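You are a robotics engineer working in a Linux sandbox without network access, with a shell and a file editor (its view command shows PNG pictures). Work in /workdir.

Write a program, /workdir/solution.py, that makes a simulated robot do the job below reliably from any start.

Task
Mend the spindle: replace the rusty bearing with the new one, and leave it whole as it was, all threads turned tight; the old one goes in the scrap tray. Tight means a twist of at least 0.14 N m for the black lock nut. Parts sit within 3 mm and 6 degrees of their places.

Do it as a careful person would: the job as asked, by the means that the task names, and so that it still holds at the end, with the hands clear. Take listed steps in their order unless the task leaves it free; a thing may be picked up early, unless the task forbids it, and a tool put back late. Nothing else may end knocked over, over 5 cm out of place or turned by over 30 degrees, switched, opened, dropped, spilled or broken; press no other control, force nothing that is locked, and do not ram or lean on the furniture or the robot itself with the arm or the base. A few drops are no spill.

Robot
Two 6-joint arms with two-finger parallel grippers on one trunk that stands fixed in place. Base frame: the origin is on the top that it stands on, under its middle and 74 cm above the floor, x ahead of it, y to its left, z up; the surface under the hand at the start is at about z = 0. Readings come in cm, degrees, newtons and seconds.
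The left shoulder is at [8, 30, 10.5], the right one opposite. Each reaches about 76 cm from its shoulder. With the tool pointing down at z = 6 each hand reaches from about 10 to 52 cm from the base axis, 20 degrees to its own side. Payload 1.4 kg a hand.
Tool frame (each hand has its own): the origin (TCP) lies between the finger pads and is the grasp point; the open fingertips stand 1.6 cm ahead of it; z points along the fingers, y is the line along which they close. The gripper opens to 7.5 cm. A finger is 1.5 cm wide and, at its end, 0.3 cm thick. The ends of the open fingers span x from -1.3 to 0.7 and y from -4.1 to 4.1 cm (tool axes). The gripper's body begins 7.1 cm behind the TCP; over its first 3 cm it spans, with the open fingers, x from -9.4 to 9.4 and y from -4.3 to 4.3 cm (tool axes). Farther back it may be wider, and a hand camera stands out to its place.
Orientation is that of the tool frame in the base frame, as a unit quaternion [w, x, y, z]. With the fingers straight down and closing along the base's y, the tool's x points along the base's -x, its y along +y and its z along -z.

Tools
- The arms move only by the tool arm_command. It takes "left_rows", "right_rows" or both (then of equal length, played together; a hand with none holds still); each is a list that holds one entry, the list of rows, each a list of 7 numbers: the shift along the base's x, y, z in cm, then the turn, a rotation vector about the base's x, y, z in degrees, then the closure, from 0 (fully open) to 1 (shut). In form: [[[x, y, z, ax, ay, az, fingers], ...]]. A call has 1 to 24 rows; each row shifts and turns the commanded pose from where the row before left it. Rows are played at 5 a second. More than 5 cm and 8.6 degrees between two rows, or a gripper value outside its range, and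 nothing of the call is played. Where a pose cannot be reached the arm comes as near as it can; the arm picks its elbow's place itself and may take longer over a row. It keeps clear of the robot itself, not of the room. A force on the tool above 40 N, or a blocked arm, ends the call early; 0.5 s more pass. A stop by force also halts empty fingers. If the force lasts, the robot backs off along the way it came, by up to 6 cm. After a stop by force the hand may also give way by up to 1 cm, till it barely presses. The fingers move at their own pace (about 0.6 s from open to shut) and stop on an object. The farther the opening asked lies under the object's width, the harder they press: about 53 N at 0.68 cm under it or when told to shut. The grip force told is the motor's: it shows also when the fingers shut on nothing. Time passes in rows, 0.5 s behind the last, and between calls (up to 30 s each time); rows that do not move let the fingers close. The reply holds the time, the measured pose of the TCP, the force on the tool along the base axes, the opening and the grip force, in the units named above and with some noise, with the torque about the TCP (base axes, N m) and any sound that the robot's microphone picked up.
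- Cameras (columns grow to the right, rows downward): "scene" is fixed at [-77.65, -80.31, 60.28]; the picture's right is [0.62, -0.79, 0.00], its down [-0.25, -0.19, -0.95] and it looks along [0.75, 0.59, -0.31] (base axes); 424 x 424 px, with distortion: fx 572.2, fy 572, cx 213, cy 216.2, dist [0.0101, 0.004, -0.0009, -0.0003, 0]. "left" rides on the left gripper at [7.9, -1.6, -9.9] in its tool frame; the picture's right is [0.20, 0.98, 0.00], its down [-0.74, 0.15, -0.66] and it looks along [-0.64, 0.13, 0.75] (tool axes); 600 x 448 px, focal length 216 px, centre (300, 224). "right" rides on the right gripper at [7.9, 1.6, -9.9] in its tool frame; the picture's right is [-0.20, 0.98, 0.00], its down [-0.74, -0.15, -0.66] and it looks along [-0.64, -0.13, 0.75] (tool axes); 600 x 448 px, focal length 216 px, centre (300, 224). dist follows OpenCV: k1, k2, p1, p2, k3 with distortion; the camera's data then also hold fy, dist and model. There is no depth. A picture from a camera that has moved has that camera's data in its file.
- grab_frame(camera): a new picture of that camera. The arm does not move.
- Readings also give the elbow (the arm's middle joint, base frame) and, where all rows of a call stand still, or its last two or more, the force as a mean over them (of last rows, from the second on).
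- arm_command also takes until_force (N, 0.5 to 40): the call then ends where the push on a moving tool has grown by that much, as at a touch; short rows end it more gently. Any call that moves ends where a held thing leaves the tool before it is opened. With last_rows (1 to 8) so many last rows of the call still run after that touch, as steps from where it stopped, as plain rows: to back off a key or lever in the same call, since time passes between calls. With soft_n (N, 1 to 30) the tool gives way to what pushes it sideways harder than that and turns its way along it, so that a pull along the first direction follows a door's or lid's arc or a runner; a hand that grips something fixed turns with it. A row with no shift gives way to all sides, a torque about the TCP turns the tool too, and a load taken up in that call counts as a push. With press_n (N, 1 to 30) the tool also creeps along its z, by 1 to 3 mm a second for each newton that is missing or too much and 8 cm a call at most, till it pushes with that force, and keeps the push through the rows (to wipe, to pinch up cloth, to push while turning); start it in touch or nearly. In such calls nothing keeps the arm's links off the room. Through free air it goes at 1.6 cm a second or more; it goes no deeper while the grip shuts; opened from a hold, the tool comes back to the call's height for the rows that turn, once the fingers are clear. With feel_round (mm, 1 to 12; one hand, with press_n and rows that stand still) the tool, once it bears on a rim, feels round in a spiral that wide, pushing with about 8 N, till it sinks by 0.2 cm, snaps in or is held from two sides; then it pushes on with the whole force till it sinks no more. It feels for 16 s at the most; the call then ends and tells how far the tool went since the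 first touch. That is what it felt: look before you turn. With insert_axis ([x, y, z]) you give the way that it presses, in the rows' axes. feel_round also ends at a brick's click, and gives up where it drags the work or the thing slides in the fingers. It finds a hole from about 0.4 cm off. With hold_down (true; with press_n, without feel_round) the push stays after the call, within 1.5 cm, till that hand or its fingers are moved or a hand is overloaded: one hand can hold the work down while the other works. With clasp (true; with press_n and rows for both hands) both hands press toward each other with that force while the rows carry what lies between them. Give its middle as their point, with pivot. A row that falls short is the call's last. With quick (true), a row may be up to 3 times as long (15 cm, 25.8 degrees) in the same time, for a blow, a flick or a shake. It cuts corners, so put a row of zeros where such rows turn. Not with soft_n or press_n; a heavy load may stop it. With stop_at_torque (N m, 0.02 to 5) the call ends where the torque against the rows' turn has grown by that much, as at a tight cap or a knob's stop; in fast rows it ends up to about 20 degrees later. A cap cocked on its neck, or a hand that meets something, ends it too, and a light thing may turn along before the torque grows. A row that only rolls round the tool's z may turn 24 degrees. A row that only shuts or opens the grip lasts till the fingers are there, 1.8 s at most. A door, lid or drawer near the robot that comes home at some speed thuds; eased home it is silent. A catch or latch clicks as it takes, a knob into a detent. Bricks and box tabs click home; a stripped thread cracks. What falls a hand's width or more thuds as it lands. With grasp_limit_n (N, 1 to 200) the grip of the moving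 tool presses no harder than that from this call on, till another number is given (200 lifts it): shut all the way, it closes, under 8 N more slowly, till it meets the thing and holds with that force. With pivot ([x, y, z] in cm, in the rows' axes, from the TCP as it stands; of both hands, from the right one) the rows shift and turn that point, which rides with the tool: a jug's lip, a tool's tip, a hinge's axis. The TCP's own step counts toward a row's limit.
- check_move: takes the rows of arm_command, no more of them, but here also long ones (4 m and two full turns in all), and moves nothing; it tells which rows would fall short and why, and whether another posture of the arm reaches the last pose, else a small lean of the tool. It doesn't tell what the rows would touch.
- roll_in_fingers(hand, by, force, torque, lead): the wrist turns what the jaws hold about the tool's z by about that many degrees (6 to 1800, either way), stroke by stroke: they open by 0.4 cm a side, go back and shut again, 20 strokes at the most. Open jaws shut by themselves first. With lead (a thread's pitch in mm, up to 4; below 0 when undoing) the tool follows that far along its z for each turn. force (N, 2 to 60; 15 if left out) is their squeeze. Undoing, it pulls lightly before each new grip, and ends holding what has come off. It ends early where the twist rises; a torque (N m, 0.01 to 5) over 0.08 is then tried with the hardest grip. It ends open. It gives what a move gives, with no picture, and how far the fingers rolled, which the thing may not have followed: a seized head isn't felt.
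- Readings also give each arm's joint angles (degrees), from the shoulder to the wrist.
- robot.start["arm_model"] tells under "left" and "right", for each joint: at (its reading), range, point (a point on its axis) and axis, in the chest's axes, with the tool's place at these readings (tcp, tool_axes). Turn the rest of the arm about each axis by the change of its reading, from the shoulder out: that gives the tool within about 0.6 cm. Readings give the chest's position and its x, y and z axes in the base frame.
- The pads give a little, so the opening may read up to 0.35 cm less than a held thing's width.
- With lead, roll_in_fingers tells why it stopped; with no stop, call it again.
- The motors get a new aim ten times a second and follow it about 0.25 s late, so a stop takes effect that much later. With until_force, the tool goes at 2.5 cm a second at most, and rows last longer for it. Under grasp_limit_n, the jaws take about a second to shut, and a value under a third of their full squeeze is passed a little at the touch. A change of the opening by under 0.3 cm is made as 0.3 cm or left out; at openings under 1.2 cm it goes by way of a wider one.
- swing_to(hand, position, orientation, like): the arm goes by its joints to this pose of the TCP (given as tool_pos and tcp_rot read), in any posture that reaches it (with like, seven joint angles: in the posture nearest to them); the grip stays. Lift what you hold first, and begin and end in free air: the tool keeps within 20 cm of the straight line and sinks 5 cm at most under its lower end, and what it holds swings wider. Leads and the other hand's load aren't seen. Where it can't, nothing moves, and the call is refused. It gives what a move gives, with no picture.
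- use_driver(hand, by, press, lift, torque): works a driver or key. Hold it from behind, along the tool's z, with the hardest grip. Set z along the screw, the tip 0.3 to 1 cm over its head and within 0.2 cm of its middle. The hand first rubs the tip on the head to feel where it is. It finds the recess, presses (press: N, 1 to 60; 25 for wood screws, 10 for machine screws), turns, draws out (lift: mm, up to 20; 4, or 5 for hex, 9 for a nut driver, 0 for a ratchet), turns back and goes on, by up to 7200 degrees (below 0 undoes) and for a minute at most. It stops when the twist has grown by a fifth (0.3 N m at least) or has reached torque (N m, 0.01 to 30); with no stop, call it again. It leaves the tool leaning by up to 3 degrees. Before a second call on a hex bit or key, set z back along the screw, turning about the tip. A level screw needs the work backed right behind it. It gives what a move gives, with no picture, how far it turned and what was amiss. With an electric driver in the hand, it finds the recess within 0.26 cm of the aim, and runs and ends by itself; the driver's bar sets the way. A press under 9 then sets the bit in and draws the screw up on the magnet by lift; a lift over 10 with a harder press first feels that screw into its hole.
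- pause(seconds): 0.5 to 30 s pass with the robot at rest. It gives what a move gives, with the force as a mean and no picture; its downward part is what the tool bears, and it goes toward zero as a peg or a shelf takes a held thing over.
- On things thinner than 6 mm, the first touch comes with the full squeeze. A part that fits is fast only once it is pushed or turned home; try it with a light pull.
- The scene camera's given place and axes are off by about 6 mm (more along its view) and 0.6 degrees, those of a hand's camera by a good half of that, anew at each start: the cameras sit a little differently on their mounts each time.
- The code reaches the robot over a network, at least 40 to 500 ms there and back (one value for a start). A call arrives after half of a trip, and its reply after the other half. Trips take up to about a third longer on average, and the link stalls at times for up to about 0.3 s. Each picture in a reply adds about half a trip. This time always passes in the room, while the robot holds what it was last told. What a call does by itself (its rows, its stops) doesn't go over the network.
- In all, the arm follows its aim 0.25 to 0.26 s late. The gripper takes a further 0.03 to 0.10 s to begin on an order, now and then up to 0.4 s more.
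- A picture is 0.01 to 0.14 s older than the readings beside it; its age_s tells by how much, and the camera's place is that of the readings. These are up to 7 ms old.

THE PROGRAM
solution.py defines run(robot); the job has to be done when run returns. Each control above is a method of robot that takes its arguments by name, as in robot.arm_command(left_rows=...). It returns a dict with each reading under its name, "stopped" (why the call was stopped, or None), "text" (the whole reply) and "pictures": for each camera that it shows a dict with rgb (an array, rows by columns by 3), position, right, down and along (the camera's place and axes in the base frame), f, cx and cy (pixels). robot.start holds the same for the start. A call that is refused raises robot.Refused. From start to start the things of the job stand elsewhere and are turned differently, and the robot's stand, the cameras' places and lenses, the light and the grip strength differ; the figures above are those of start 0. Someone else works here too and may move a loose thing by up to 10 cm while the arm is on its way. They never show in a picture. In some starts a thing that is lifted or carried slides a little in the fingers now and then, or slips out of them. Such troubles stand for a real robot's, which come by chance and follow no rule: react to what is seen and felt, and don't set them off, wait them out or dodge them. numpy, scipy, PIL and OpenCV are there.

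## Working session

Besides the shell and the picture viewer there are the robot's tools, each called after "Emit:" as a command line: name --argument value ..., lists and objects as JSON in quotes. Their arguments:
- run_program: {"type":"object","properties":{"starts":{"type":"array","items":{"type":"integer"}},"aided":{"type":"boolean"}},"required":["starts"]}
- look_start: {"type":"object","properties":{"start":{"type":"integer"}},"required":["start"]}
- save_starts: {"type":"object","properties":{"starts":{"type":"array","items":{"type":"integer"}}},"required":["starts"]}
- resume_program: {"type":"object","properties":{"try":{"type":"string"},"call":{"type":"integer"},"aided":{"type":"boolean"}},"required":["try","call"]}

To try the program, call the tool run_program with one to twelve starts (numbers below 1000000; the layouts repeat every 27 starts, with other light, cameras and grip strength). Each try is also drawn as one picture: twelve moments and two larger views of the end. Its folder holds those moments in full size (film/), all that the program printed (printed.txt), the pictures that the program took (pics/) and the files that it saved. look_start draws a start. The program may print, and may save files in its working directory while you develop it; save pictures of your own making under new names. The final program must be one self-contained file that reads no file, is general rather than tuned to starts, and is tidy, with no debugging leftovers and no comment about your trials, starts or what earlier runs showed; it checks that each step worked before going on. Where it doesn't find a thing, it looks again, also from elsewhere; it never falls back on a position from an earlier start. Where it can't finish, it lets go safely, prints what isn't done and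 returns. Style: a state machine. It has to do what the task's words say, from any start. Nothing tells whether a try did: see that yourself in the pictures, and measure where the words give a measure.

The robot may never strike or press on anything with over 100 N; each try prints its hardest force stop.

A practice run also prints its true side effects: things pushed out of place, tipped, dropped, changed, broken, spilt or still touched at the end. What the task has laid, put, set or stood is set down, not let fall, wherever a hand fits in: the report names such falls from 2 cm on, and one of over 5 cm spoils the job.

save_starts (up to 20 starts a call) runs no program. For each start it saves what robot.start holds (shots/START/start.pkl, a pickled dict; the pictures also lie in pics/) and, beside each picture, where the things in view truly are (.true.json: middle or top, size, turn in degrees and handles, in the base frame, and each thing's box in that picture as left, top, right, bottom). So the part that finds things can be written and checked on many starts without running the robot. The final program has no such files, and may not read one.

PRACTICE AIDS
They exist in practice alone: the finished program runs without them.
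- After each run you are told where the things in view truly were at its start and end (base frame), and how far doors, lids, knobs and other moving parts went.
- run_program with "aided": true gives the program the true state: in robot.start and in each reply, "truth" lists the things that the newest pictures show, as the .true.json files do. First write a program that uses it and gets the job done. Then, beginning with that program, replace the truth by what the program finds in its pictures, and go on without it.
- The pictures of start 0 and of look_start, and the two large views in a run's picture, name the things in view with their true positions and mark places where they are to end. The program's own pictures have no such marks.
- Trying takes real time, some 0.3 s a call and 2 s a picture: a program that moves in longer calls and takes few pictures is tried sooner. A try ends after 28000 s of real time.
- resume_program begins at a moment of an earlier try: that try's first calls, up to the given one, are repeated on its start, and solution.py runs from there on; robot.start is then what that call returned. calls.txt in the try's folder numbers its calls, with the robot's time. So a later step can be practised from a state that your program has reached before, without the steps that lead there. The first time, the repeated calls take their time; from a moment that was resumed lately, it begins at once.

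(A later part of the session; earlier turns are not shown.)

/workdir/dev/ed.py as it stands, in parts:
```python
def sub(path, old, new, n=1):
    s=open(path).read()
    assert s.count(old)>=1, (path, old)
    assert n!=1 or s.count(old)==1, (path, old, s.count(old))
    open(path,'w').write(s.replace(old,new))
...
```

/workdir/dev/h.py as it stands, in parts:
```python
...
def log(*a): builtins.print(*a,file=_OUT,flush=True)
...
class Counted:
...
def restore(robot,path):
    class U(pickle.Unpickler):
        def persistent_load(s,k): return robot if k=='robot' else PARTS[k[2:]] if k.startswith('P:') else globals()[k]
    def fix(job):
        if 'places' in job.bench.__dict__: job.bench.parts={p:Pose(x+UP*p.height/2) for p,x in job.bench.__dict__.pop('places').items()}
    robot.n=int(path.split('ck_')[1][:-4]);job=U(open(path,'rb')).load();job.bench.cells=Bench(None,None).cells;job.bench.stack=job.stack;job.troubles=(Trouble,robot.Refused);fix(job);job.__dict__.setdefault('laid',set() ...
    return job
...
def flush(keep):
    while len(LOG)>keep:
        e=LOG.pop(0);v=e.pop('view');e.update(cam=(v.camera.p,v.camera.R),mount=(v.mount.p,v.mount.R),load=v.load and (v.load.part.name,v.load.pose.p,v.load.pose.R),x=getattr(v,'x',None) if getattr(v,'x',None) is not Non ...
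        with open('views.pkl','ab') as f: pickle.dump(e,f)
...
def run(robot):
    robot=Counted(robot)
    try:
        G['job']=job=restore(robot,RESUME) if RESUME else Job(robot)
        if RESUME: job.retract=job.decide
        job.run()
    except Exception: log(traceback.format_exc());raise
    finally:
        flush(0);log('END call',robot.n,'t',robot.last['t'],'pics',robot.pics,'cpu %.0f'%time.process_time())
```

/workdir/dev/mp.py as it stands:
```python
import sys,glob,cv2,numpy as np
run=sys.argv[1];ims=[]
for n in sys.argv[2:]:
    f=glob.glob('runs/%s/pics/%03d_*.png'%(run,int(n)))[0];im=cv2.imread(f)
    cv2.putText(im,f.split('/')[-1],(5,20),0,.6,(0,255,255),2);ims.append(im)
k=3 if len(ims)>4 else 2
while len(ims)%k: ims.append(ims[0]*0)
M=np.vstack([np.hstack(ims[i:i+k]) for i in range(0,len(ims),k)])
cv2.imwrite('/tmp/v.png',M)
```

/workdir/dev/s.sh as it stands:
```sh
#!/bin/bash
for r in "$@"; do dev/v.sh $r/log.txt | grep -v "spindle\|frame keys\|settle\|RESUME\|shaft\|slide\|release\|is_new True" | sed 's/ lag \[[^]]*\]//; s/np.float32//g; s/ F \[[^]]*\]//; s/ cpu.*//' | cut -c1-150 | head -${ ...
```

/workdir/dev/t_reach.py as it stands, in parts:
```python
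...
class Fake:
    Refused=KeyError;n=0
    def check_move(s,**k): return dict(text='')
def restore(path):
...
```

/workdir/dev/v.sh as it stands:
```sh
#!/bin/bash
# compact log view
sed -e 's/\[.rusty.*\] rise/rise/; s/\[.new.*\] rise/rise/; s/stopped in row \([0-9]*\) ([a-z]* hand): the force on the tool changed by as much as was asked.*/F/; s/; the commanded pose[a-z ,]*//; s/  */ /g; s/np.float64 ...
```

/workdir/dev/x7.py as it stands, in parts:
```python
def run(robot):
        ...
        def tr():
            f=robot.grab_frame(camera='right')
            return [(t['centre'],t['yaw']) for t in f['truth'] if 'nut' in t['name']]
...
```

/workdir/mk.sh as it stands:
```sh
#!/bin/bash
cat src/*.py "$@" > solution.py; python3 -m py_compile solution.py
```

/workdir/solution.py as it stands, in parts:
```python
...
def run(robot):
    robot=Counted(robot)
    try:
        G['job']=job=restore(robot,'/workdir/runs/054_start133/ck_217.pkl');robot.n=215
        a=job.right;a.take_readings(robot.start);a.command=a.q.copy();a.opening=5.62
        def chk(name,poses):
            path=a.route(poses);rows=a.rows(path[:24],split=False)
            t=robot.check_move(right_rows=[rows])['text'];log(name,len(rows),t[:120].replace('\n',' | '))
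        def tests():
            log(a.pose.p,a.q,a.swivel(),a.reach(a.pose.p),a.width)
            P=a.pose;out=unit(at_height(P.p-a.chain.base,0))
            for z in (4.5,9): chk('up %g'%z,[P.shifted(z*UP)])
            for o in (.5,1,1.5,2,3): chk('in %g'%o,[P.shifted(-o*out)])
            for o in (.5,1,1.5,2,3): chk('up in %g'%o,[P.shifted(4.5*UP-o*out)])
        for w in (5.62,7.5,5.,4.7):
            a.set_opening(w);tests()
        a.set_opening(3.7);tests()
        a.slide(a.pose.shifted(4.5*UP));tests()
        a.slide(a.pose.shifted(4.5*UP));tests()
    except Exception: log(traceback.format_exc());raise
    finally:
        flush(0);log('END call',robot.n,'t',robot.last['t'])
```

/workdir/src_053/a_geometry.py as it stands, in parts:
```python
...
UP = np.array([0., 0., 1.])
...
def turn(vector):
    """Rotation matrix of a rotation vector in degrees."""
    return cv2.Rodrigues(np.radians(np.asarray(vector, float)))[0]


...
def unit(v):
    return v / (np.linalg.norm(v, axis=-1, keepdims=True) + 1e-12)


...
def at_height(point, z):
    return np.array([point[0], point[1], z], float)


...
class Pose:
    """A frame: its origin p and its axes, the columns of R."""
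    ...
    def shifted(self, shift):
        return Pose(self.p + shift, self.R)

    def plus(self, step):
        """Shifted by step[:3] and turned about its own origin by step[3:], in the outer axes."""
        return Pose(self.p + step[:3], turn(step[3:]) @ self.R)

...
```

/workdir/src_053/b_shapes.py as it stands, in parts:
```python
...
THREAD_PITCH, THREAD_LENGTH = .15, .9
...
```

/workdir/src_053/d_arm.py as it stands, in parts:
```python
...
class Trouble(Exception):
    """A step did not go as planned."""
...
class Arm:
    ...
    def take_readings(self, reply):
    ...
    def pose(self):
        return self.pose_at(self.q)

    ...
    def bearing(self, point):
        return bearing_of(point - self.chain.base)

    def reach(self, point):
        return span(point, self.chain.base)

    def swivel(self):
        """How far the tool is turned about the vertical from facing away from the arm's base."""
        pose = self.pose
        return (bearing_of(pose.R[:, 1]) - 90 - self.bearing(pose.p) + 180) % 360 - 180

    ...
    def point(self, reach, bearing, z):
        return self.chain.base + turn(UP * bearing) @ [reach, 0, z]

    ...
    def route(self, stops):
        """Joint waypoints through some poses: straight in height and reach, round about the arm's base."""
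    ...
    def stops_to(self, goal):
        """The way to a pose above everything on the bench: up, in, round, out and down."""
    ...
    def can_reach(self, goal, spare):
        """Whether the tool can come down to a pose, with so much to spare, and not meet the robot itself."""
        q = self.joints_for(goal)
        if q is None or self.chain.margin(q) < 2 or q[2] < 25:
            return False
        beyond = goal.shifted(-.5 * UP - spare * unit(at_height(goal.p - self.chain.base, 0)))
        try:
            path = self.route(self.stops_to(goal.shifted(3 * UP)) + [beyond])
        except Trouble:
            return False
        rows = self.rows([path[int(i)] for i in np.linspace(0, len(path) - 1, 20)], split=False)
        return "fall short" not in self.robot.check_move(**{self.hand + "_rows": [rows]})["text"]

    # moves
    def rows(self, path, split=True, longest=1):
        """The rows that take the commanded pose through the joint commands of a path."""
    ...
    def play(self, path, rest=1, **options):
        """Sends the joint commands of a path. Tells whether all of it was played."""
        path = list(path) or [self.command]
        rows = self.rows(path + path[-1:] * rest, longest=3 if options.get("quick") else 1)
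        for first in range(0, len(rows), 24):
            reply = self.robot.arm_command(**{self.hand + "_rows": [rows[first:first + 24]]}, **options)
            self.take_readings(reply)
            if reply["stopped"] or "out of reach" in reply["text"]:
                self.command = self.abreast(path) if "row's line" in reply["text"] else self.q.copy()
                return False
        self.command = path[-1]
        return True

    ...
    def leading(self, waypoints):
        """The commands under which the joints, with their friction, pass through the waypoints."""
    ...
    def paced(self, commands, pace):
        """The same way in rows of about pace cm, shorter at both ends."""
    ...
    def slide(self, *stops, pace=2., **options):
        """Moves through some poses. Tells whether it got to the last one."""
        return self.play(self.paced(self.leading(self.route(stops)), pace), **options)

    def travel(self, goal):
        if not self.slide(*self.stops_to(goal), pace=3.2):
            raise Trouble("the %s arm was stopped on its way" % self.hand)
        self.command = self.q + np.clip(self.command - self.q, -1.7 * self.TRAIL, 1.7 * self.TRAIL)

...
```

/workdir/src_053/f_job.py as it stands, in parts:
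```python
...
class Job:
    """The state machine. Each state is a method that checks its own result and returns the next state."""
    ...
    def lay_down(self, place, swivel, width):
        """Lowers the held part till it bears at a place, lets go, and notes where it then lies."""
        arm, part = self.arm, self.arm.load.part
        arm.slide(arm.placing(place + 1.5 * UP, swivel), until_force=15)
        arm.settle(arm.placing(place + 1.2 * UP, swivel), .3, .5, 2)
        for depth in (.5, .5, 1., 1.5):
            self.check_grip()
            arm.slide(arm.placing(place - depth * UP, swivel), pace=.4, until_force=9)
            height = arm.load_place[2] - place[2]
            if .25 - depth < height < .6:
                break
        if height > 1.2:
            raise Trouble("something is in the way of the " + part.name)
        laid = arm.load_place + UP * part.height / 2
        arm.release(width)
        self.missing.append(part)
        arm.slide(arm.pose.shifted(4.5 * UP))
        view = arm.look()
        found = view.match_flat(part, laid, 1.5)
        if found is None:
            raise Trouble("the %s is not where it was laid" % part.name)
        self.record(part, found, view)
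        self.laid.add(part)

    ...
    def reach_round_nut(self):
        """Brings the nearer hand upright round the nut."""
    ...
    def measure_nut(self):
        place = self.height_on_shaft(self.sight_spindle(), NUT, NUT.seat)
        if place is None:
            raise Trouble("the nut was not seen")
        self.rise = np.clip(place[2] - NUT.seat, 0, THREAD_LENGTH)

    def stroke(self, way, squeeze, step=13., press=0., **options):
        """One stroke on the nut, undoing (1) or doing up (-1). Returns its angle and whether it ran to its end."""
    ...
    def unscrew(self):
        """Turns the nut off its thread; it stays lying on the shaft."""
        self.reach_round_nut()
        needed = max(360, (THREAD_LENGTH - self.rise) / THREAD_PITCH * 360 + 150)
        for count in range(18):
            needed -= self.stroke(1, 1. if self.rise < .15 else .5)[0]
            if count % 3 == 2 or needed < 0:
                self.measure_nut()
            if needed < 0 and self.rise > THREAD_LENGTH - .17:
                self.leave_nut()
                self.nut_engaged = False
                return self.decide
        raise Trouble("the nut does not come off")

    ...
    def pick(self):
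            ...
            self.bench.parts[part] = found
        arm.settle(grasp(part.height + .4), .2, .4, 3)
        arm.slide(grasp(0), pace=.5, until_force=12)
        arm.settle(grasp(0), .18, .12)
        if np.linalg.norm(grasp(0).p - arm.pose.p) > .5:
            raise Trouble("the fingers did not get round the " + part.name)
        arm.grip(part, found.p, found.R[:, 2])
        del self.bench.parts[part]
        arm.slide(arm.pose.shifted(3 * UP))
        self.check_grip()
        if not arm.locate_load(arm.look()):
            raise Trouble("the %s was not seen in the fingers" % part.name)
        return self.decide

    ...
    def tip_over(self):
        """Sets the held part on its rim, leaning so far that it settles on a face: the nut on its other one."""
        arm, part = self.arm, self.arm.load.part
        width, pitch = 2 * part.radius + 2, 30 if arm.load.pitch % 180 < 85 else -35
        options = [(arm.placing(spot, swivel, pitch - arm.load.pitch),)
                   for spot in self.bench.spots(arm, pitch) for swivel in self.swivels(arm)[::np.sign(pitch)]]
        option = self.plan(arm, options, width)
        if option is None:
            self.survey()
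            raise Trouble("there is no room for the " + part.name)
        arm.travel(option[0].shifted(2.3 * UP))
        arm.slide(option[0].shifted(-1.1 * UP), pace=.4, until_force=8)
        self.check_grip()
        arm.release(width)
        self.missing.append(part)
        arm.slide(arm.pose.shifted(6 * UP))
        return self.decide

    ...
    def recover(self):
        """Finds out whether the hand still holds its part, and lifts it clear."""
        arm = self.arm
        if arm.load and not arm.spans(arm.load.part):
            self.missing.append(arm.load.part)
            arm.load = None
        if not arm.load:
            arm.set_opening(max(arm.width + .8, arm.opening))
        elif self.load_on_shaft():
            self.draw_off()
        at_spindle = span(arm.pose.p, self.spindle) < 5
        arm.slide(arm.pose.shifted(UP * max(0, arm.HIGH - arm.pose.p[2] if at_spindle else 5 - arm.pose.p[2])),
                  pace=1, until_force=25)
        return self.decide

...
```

```bash
cd /workdir && sed -n 205,262p runs/053_start133/calls.txt | sed 's/ s / /; s/arm_command/A/; s/check_move/c/; s/grab_frame/G/' | tr '\n' ';'; cat src/a_geometry.py | sed -n '/^class Chain/,$p'; cat dev/t_reach.py | head -50
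```

```text
205 403.2 A;206 404.7 A;207 406.5 A;208 406.6 G;209 411.1 A;210 415.4 A;211 415.5 G;212 419.3 A;213 419.4 G;214 420.6 A;215 422.6 A;216 424.0 A;217 429.1 A;218 429.2 G;219 430.0 c;220 430.1 c;221 435.0 A;222 435.1 G;223 437.5 A;224 437.6 G;225 440.2 A;226 442.6 A;227 444.0 A;228 445.4 A;229 446.2 A;230 447.6 A;231 449.5 A;232 449.6 G;233 452.2 A;234 454.2 A;235 454.4 c;236 454.5 c;237 454.6 c;238 457.6 A;239 457.7 G;240 459.6 A;241 459.7 G;242 461.0 A;243 461.8 A;244 462.6 A;245 463.9 A;246 464.6 A;247 465.5 A;248 466.5 A;249 467.5 A;250 468.9 A;251 469.9 A;252 470.0 G;253 471.3 A;254 472.3 A;255 473.2 A;256 474.0 A;257 474.8 A;258 475.6 A;259 476.4 A;260 477.2 A;261 478.1 A;262 479.1 A;class Chain:
    """Forward and inverse kinematics of one arm."""

    def __init__(self, start, hand):
        model = start["arm_model"][hand]
        chest = Pose(start["chest position"], np.array(start["chest axes"], float).T)
        used = np.linalg.norm(model["axis"], axis=1) > 0.5
        self.home = np.array(model["at"], float)[used]
        self.limits = np.array(model["range"], float)[used]
        self.points = chest.apply(np.array(model["point"])[used])
        self.axes = unit(np.array(model["axis"])[used]) @ chest.R.T
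        axes = Rotation.from_matrix(np.array(model["tool_axes"]).T).as_matrix()
        self.tool = chest @ Pose(model["tcp"], axes)
        self.base = self.points[0] * [1, 1, 0]

    def links(self, q):
        """The tool's pose, and a point on and the axis of each joint."""
        R, t, points, axes = np.eye(3), np.zeros(3), [], []
        for axis, point, angle in zip(self.axes, self.points, q - self.home):
            points.append(R @ point + t)
            axes.append(R @ axis)
            step = turn(axis * angle)
            t, R = t + R @ (point - step @ point), R @ step
        return Pose(t, R) @ self.tool, np.array(points), np.array(axes)

    def forward(self, q):
        return self.links(q)[0]

    def inverse(self, goal, q):
        """Joint angles for a pose, searched from q, or None."""
        for _ in range(50):
            pose, points, axes = self.links(q)
            error = goal.minus(pose) * [1, 1, 1, .3, .3, .3]
            if np.linalg.norm(error) < 1e-3:
                return q
            J = np.vstack([np.radians(np.cross(axes, pose.p - points).T), .3 * axes.T])
            step = J.T @ np.linalg.solve(J @ J.T + 1e-4 * np.eye(6), error)
            q = q + step * min(1, 20 / np.abs(step).max())
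        return None

    def margin(self, q):
        return np.minimum(q - self.limits[:, 0], self.limits[:, 1] - q).min()
import sys
a=sys.argv[1:];sys.argv=sys.argv[:1]
exec(open('/workdir/dev/load.py').read())
class Fake:
    Refused=KeyError;n=0
    def check_move(s,**k): return dict(text='')
def restore(path):
    robot=Fake()
    class U(pickle.Unpickler):
        def persistent_load(s,k): return robot if k=='robot' else {p.name:p for p in MENDED+[RUSTY]}[k[2:]] if k.startswith('P:') else globals()[k]
    job=U(open(path,'rb')).load();job.bench.cells=Bench(None,None).cells;job.bench.stack=job.stack;job.laid=set()
    return job
def mv(arm,goal):
    arm.q=arm.joints_toward(goal,arm.joints_for(goal));arm.command=arm.q.copy()
Arm.travel=mv
if __name__=='__main__' and not a:
  for r,n in (('6',611),('22',262),('9',160),('12',115)):
    j=restore(f'runs/045_start{r}/ck_{n}.pkl')
    print(r,j.spindle,j.calibration.x[2],[p.name[:3] for p in j.stack],{p.name[:3]:x.p for p,x in j.bench.parts.items()})
    w=j.bench.askew() or j.next_part() or list(j.bench.parts)[-1]
    for p in j.bench.cluster(list(j.bench.parts)[-1]):
        pl=j.plan_grasp(p);print('   ',p.name,j.bench.parts[p].R[:,2],pl and (pl[0].hand,pl[1:]))
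```

```bash
cd /workdir && cat > dev/x8.py <<'E'
import re
def run(robot):
    robot=Counted(robot)
    try:
        G['job']=job=restore(robot,'/workdir/runs/054_start133/ck_217.pkl');robot.n=250
        a=job.left;a.take_readings(robot.start);a.command=a.q.copy();a.opening=3.6
        P=a.pose;out=unit(at_height(P.p-a.chain.base,0));across=np.cross(UP,out)
        log(a.pose.p,a.q,a.swivel(),a.reach(a.pose.p),a.width,'lean',np.degrees(np.arccos(-P.R[2,2])),a.chain.base)
        def chk(name,poses):
            path=a.leading(a.route(poses));rows=a.rows(path[:24],split=False)
            t=robot.check_move(right_rows=None,left_rows=[rows])['text'] if 0 else robot.check_move(left_rows=[rows])['text'];log(name,len(rows),t[:150].replace('\n',' | '))
        for z in (-.5,.5,1,3,6): chk('up %g'%z,[P.shifted(z*UP)])
        for o in (.3,.6,1,1.5,2): chk('up3 out %g'%o,[P.shifted(3*UP+o*out)])
        for d in (3,6,10,15): chk('up3 pitch %g'%d,[P.plus(np.r_[0,0,3,d*across])])
        for d in (3,6,10): chk('up3 both %g'%d,[P.plus(np.r_[3*UP+.1*d*out,d*across])])
        for d in (3,6,10): chk('then up %g'%d,[P.plus(np.r_[3*UP+.1*d*out,d*across]),P.plus(np.r_[6*UP+.1*d*out,d*across]),Pose(a.point(17,a.bearing(P.p),19.3),P.plus(np.r_[0,0,0,d*across]).R)])
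        for o in (0.3,.6,1,2): chk('out %g then up'%o,[P.shifted(o*out),P.shifted(9*UP+o*out)])
        for s in (-30,-15,15,30): chk('swivel %g'%s,[P.plus(np.r_[0,0,3,s*UP])])
    except Exception: log(traceback.format_exc());raise
    finally:
        flush(0);log('END call',robot.n,'t',robot.last['t'])
E
./mk.sh dev/h.py dev/x8.py
```

```text
(no output)
```

Emit:
resume_program --try "053_start133" --call 250 --aided true

```text
start 133: the program ran to its end; ended at 472 s after 28 calls; force stops 0; side effects: sp bearing is still touched; picture: runs/060_start133/film.png
truly, at the start (base frame, cm): new bearing middle [16.1, 23.9, 0.7], turned 75.0 degrees; steel spacer sleeve middle [14.0, 5.0, 9.3], turned -90.0 degrees; red bearing middle [14.0, 5.0, 10.6], turned -90.0 degrees; black flinger ring middle [14.0, 5.0, 11.7], turned -90.0 degrees; toothed pulley middle [14.0, 5.0, 12.9], turned -90.0 degrees; brass thrust collar middle [14.0, 5.0, 14.1], turned -90.0 degrees; black lock nut middle [14.0, 5.0, 15.2], turned -90.0 degrees; rusty bearing middle [14.0, 5.0, 7.9], turned -90.0 degrees; yellow-marked valve body middle [34.5, -43.0, 2.5], turned -90.0 degrees; leaflet middle [41.6, 14.6, 13.3], turned -99.0 degrees; scrap tray middle [21.0, -25.0, 1.5], turned -90.0 degrees; oil can middle [47.0, 50.0, 9.3], turned -90.0 degrees
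truly, at the end (base frame, cm): new bearing middle [16.1, 23.9, 0.7], turned 75.0 degrees; toothed pulley middle [25.3, 17.3, 0.8], turned -53.0 degrees; rusty bearing middle [20.9, -25.2, 1.1], turned -169.0 degrees; scrap top [21.0, -25.0, 0.4], turned -90.0 degrees; scrap tray middle [21.0, -25.0, 1.5], turned -90.0 degrees; yellow-marked valve body middle [34.5, -43.0, 2.5], turned -90.0 degrees; leaflet middle [41.6, 14.6, 13.3], turned -99.0 degrees; oil can middle [47.0, 50.0, 9.3], turned -90.0 degrees
```

```bash
cd /workdir && cat runs/060_start133/log.txt | sed 's/left hand would fall short: //; s/the arm would meet the robot.s body/BODY/; s/every row is in reach/ok/' | cut -c1-160; python3 dev/mp.py 053_start133 $(ls runs/053_start133/pics | grep png | tail -3 | cut -c1-3)
```

```text
[16.69 23.28  1.82] [ 39.13 -43.84 156.2   54.49 107.33  41.44] 36.85712643486988 12.61065249639649 4.56 lean 24.25337620854933 [ 6.01 29.98  0.  ]
up -0.5 1 ok
up 0.5 1 ok
up 1 1 row 1 (row 1: BODY; short by 0.9 cm and 0.0 degrees; no clear posture reaches the last pose
up 3 3 row 1, 2, 3 (row 1: BODY; short by 0.9 cm and 0.0 degrees; no clear posture reaches the las
up 6 5 row 1, 2, 3, 4, 5 (row 1: BODY; short by 1.1 cm and 0.0 degrees; another posture of the arm
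up3 out 0.3 3 row 2, 3 (row 2: BODY; short by 1.0 cm and 0.0 degrees; another posture of the arm reaches 
up3 out 0.6 3 ok
up3 out 1 3 ok
up3 out 1.5 3 ok
up3 out 2 3 ok
up3 pitch 3 3 row 2, 3 (row 2: BODY; short by 1.0 cm and 1.0 degrees; another posture of the arm reaches 
up3 pitch 6 3 ok
up3 pitch 10 3 ok
up3 pitch 15 3 ok
up3 both 3 3 ok
up3 both 6 3 ok
up3 both 10 3 ok
then up 3 15 ok
then up 6 15 ok
then up 10 14 ok
out 0.3 then up 8 ok
out 0.6 then up 8 ok
out 1 then up 8 ok
out 2 then up 9 ok
swivel -30 4 row 1, 2, 3, 4 (row 1: BODY; short by 0.4 cm and 3.0 degrees; no clear posture reaches the 
swivel -15 3 row 1, 2, 3 (row 1: BODY; short by 0.3 cm and 1.0 degrees; no clear posture reaches the las
swivel 15 3 row 1, 2, 3 (row 1: BODY; short by 1.0 cm and 4.0 degrees; no clear posture reaches the las
swivel 30 4 row 1, 2, 3, 4 (row 1: BODY; short by 0.8 cm and 6.0 degrees; no clear posture reaches the 
END call 278 t 468.9
```

View /tmp/v.png

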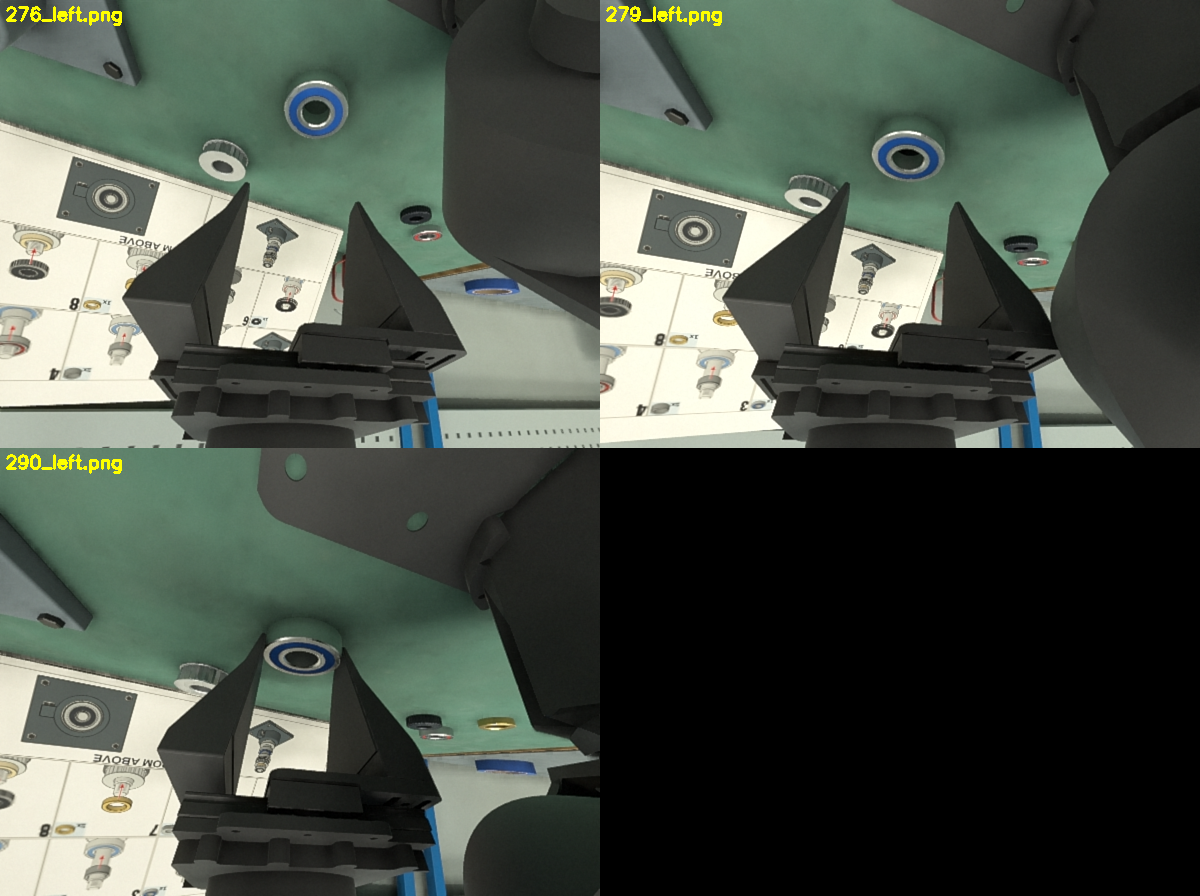

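```bash
cd /workdir && cat dev/ed.py && cat > /tmp/e.py <<'E'
exec(open('/workdir/dev/ed.py').read())
sub(A,'''        beyond = goal.shifted(-.5 * UP - spare * unit(at_height(goal.p - self.chain.base, 0)))
        try:
            path = self.route(self.stops_to(goal.shifted(3 * UP)) + [beyond])
        except Trouble:
            return False
        rows = self.rows([path[int(i)] for i in np.linspace(0, len(path) - 1, 20)], split=False)
        return "fall short" not in self.robot.check_move(**{self.hand + "_rows": [rows]})["text"]
''','''        nearer = goal.shifted(-spare * unit(at_height(goal.p - self.chain.base, 0)))
        try:
            path = self.route(self.stops_to(nearer.shifted(7.5 * UP)) + [nearer.shifted(-.5 * UP)])
        except Trouble:
            return False
        return self.is_clear(path)

    def is_clear(self, path):
        """Whether the arm could follow the joint commands of a path. Its end is checked most closely."""
        way = [path[int(i)] for i in np.linspace(0, len(path) - 7, 17)] if len(path) > 23 else path[:-6]
        rows = self.rows(way + path[-6:], split=False)
        return "fall short" not in self.robot.check_move(**{self.hand + "_rows": [rows]})["text"]
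''')
sub(A,'''    def travel(self, goal):
''','''    def lift(self, height, **options):
        """Lifts the tool straight up, or slantwise where the robot's own body is in the way."""
        for slant, way in [(0, 0), *product((1, 2), (0, 60, -60, 120, -120))]:
            aside = slant * turn(UP * (self.bearing(self.pose.p) + way))[:, 0]
            path = self.paced(self.leading(self.route([self.pose.shifted(height * UP + aside)])), 1.5)
            if self.is_clear(path):
                return self.play(path, **options)
        raise Trouble("the %s arm cannot be lifted" % self.hand)

    def travel(self, goal):
''')
sub(J,"        arm.slide(arm.pose.shifted(4.5 * UP))\n","        arm.lift(4.5)\n")
sub(J,"        arm.slide(arm.pose.shifted(3 * UP))\n","        arm.lift(3)\n")
sub(J,"        arm.slide(arm.pose.shifted(6 * UP))\n","        arm.lift(6)\n")
sub(J,'''        arm.slide(arm.pose.shifted(UP * max(0, arm.HIGH - arm.pose.p[2] if at_spindle else 5 - arm.pose.p[2])),
                  pace=1, until_force=25)
''','''        arm.lift(np.clip(arm.HIGH - arm.pose.p[2], 0, None if at_spindle else 3.2), until_force=25)
''')
sub(J,'''        """Turns the nut off its thread; it stays lying on the shaft."""
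        self.reach_round_nut()
        needed = max(360, (THREAD_LENGTH - self.rise) / THREAD_PITCH * 360 + 150)
        for count in range(18):
            needed -= self.stroke(1, 1. if self.rise < .15 else .5)[0]
            if count % 3 == 2 or needed < 0:
                self.measure_nut()
            if needed < 0 and self.rise > THREAD_LENGTH - .17:
''','''        """Turns the nut off its thread; it stays lying on the shaft. Where it binds, it is first run back."""
        self.reach_round_nut()
        needed = max(200, (THREAD_LENGTH - self.rise) / THREAD_PITCH * 360 + 150)
        free = self.rise < THREAD_LENGTH - .3
        for count in range(18):
            if not free:
                needed += self.stroke(-1, .5, stop_at_torque=.15)[0]
            angle, free = self.stroke(1, 1.) if self.rise < .15 else self.stroke(1, .5, stop_at_torque=.3)
            needed -= angle
            if count % 3 == 2 or needed < 0:
                self.measure_nut()
            if free and needed < 0 and self.rise > THREAD_LENGTH - .17:
''')
E
python3 /tmp/e.py && cat > dev/x7.py <<'E'
def run(robot):
    robot=Counted(robot)
    try:
        G['job']=job=restore(robot,'/workdir/runs/054_start139/ck_42.pkl');robot.n=101
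        for a in (job.left,job.right): a.take_readings(robot.start);a.command=a.q.copy();a.opening=a.width
        job.arm=job.left;job.rise=.9
        job.retract=job.decide;Job.MOST_STATES=7;Job.give_up=lambda s:None
        job.run()
    except Exception: log(traceback.format_exc());raise
    finally:
        flush(0);log('END call',robot.n,'t',robot.last['t'])
E
./mk.sh dev/h.py dev/x7.py
```

```text
def sub(path, old, new, n=1):
    s=open(path).read()
    assert s.count(old)>=1, (path, old)
    assert n!=1 or s.count(old)==1, (path, old, s.count(old))
    open(path,'w').write(s.replace(old,new))
def between(path,a,b,new):
    s=open(path).read();i=s.index(a);j=s.index(b,i+1)
    open(path,'w').write(s[:i]+new+s[j:])
A='src/d_arm.py';J='src/f_job.py';V='src/c_vision.py';B='src/e_bench.py';S='src/b_shapes.py';H='dev/h.py';Gm='src/a_geometry.py'
```

Emit:
resume_program --try "053_start139" --call 101 --aided true

```text
start 139: the program ran to its end; ended at 384 s after 37 calls; force stops 0; side effects: none; picture: runs/061_start139/film.png
truly, at the start (base frame, cm): new bearing middle [23.3, 3.6, 0.7], turned -91.0 degrees; steel spacer sleeve middle [14.0, -10.0, 9.3], turned -90.0 degrees; red bearing middle [14.0, -10.0, 10.6], turned -90.0 degrees; black flinger ring middle [14.0, -10.0, 11.7], turned -90.0 degrees; toothed pulley middle [14.0, -10.0, 12.9], turned -90.0 degrees; brass thrust collar middle [14.0, -10.0, 14.1], turned -90.0 degrees; black lock nut middle [14.0, -10.0, 15.2], turned -90.0 degrees; rusty bearing middle [14.0, -10.0, 7.9], turned -90.0 degrees; scrap top [21.0, -40.0, 0.4], turned -90.0 degrees; oil can middle [47.0, 35.0, 9.3], turned -90.0 degrees; scrap tray middle [21.0, -40.0, 1.5], turned -90.0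 degrees; leaflet middle [42.8, -10.8, 13.3], turned -81.0 degrees; yellow-marked valve body middle [34.5, -58.0, 2.5], turned -90.0 degrees
truly, at the end (base frame, cm): new bearing middle [23.3, 3.6, 0.7], turned -91.0 degrees; steel spacer sleeve middle [14.0, -10.0, 9.3], turned -90.0 degrees; red bearing middle [14.0, -10.0, 10.6], turned -90.0 degrees; black flinger ring middle [14.0, -10.0, 11.7], turned -90.0 degrees; toothed pulley middle [14.0, -10.0, 12.9], turned -90.0 degrees; brass thrust collar middle [14.0, -10.0, 14.1], turned -90.0 degrees; black lock nut middle [16.5, 7.5, 0.6], turned -106.0 degrees; rusty bearing middle [14.0, -10.0, 7.9], turned -90.0 degrees; scrap top [21.0, -40.0, 0.4], turned -90.0 degrees; scrap tray middle [21.0, -40.0, 1.5], turned -90.0 degrees; leaflet middle [42.8, -10.8, 13.3], turned -81.0 degrees; yellow-marked valve body middle [34.5, -58.0, 2.5], turned -90.0 degrees; oil can middle [47.0, 35.0, 9.3], turned -90.0 degrees
```

```bash
cd /workdir && N=40 dev/s.sh runs/061_start139; cat > dev/x8.py <<'E'
def run(robot):
    robot=Counted(robot)
    try:
        G['job']=job=restore(robot,'/workdir/runs/054_start133/ck_217.pkl')
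        job.retract=job.decide;Job.MOST_STATES=11;Job.give_up=lambda s:None
        job.run()
    except Exception: log(traceback.format_exc());raise
    finally:
        flush(0);log('END call',robot.n,'t',robot.last['t'])
E
./mk.sh dev/h.py dev/x8.py
```

```text
== unscrew call 101 t 293.3 left rise 0.90 load None
 stroke 220 True rise 0.76 tcp-S [-0.18 -0.17 16.28] w 3.62/29 Tz 0.09
 stroke 220 True rise 0.85 tcp-S [-0.17 -0.1 16.79] w 3.62/23 Tz -0.14
 stroke 220 True rise 0.90 tcp-S [-0.12 -0.08 16.65] w 3.68/30 Tz -0.05
 stroke 219 True rise 0.90 tcp-S [-0.15 -0.11 16.7] w 3.68/30 Tz -0.06
== take_off call 118 t 347.2 right rise 0.90 load None
 grip lock nut dw -0.14 [0.04 0. 1.38] pitch 25.1
 held 128 True rate 0.68 sup 0.69/84 [0.18 0.05 0.05 0.39] p [-0.14 0.05 1.42] pitch 25.5 load-S [0.08 0.1 17.09] w 3.62/47 true [13.9 -9.7 17.1] tilt
== park call 128 t 365.8 left rise 0.00 load lock nut
 plan (array([16.5, 7.5, 0.]), (0.0)) call 129
 held 131 True rate 0.70 sup 0.77/87 [0.05 0.02 -0.02 -0.03] p [-0.18 0.06 1.46] pitch 25.5 load [16.53 7.82 7.79] w 3.62/47 true [16.4 7.7 7.9] tilt 
 match 138 lock nut [16.37 7.81 -0.15] from [16.37 7.67 0.59] rate 0.77 sup 0.61/96 true [16.5 7.5 0.] tilt 0
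END call 138 t 383.5
```

Emit:
resume_program --try "054_start133" --call 217 --aided true

```text
start 133: the program ran to its end; ended at 471 s after 42 calls; force stops 0; side effects: sp bearing is still touched; picture: runs/062_start133/film.png
truly, at the start (base frame, cm): new bearing middle [16.1, 23.9, 0.7], turned 75.0 degrees; steel spacer sleeve middle [14.0, 5.0, 9.3], turned -90.0 degrees; red bearing middle [14.0, 5.0, 10.6], turned -90.0 degrees; black flinger ring middle [14.0, 5.0, 11.7], turned -90.0 degrees; toothed pulley middle [14.0, 5.0, 12.9], turned -90.0 degrees; brass thrust collar middle [14.0, 5.0, 14.1], turned -90.0 degrees; black lock nut middle [14.0, 5.0, 15.2], turned -90.0 degrees; rusty bearing middle [14.0, 5.0, 7.9], turned -90.0 degrees; yellow-marked valve body middle [34.5, -43.0, 2.5], turned -90.0 degrees; leaflet middle [41.6, 14.6, 13.3], turned -99.0 degrees; scrap tray middle [21.0, -25.0, 1.5], turned -90.0 degrees; oil can middle [47.0, 50.0, 9.3], turned -90.0 degrees
truly, at the end (base frame, cm): new bearing middle [21.4, 22.4, 3.6], turned 81.0 degrees; red bearing middle [29.4, 47.6, 0.6], turned 14.0 degrees; toothed pulley middle [22.0, 49.0, 0.8], turned 26.0 degrees; brass thrust collar middle [25.1, 17.0, 0.4], turned -54.0 degrees; black lock nut middle [25.5, 42.2, 0.6], turned -95.0 degrees; rusty bearing middle [20.9, -25.2, 1.1], turned -169.0 degrees; scrap top [21.0, -25.0, 0.4], turned -90.0 degrees; scrap tray middle [21.0, -25.0, 1.5], turned -90.0 degrees; leaflet middle [41.6, 14.6, 13.3], turned -99.0 degrees; yellow-marked valve body middle [34.5, -43.0, 2.5], turned -90.0 degrees
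pick: the right arm was stopped on its way
pick: the new bearing is not where it was
```

```bash
cd /workdir && N=40 dev/s.sh runs/062_start133
```

```text
== pick call 217 t 434.0 right [] rise 0.00 load None
 STOP 218 None ["right hand out of reach, approached as far as the arm can: row 1 (row 1: the arm would meet the robot's body; short by 1.0 cm and 0.0
!!! pick: the right arm was stopped on its way
== recover call 218 t 434.9 right [] rise 0.00 load None
== pick call 223 t 438.9 right [] rise 0.00 load None
 plan (12, (35.0)) call 235
 match 237 new bearing [17.26 23.4 -0.06] from [18.08 23.55 0.72] rate 0.85 sup 0.86/189 true [16.1 23.9 0.] tilt 0
 match 239 new bearing None from [17.26 23.4 0.64] rate 0.06 sup 0.86/189 true [21.6 22.4 0.] tilt 0
!!! pick: the new bearing is not where it was
== recover call 239 t 449.8 left [] rise 0.00 load None
== find_part call 242 t 454.2 left [] rise 0.00 load None
 match 244 new bearing [22.72 21.74 -0.14] from [22.56 21.96 0.7] rate 0.82 sup 0.78/191 true [21.6 22.4 0.] tilt 0
== pick call 244 t 455.7 left [] rise 0.00 load None
 plan (25, (35.0)) call 248
 match 250 new bearing [22.82 21.68 0.01] from [22.72 21.74 0.56] rate 0.84 sup 0.76/191 true [21.6 22.4 0.] tilt 0
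 match 252 new bearing [22.9 21.69 0.04] from [22.82 21.68 0.71] rate 0.83 sup 0.75/191 true [21.6 22.4 0.] tilt 0
 grip new bearing dw -0.18 [0.14 0. 1.5] pitch 25.2
 held 259 True rate 0.84 sup 0.74/177 [0.01 0.02 -0.03 -0.45] p [0.14 0.02 1.53] pitch 24.7 load [22.7 21.65 2.85] w 4.52/47 true [21.4 22.4 2.9] tilt
END call 259 t 471.3
```

```bash
cd /workdir && ./mk.sh && awk 'length>120' solution.py | wc -l && cp -r src src_063 && ./mk.sh dev/h.py
```

```text
0
```

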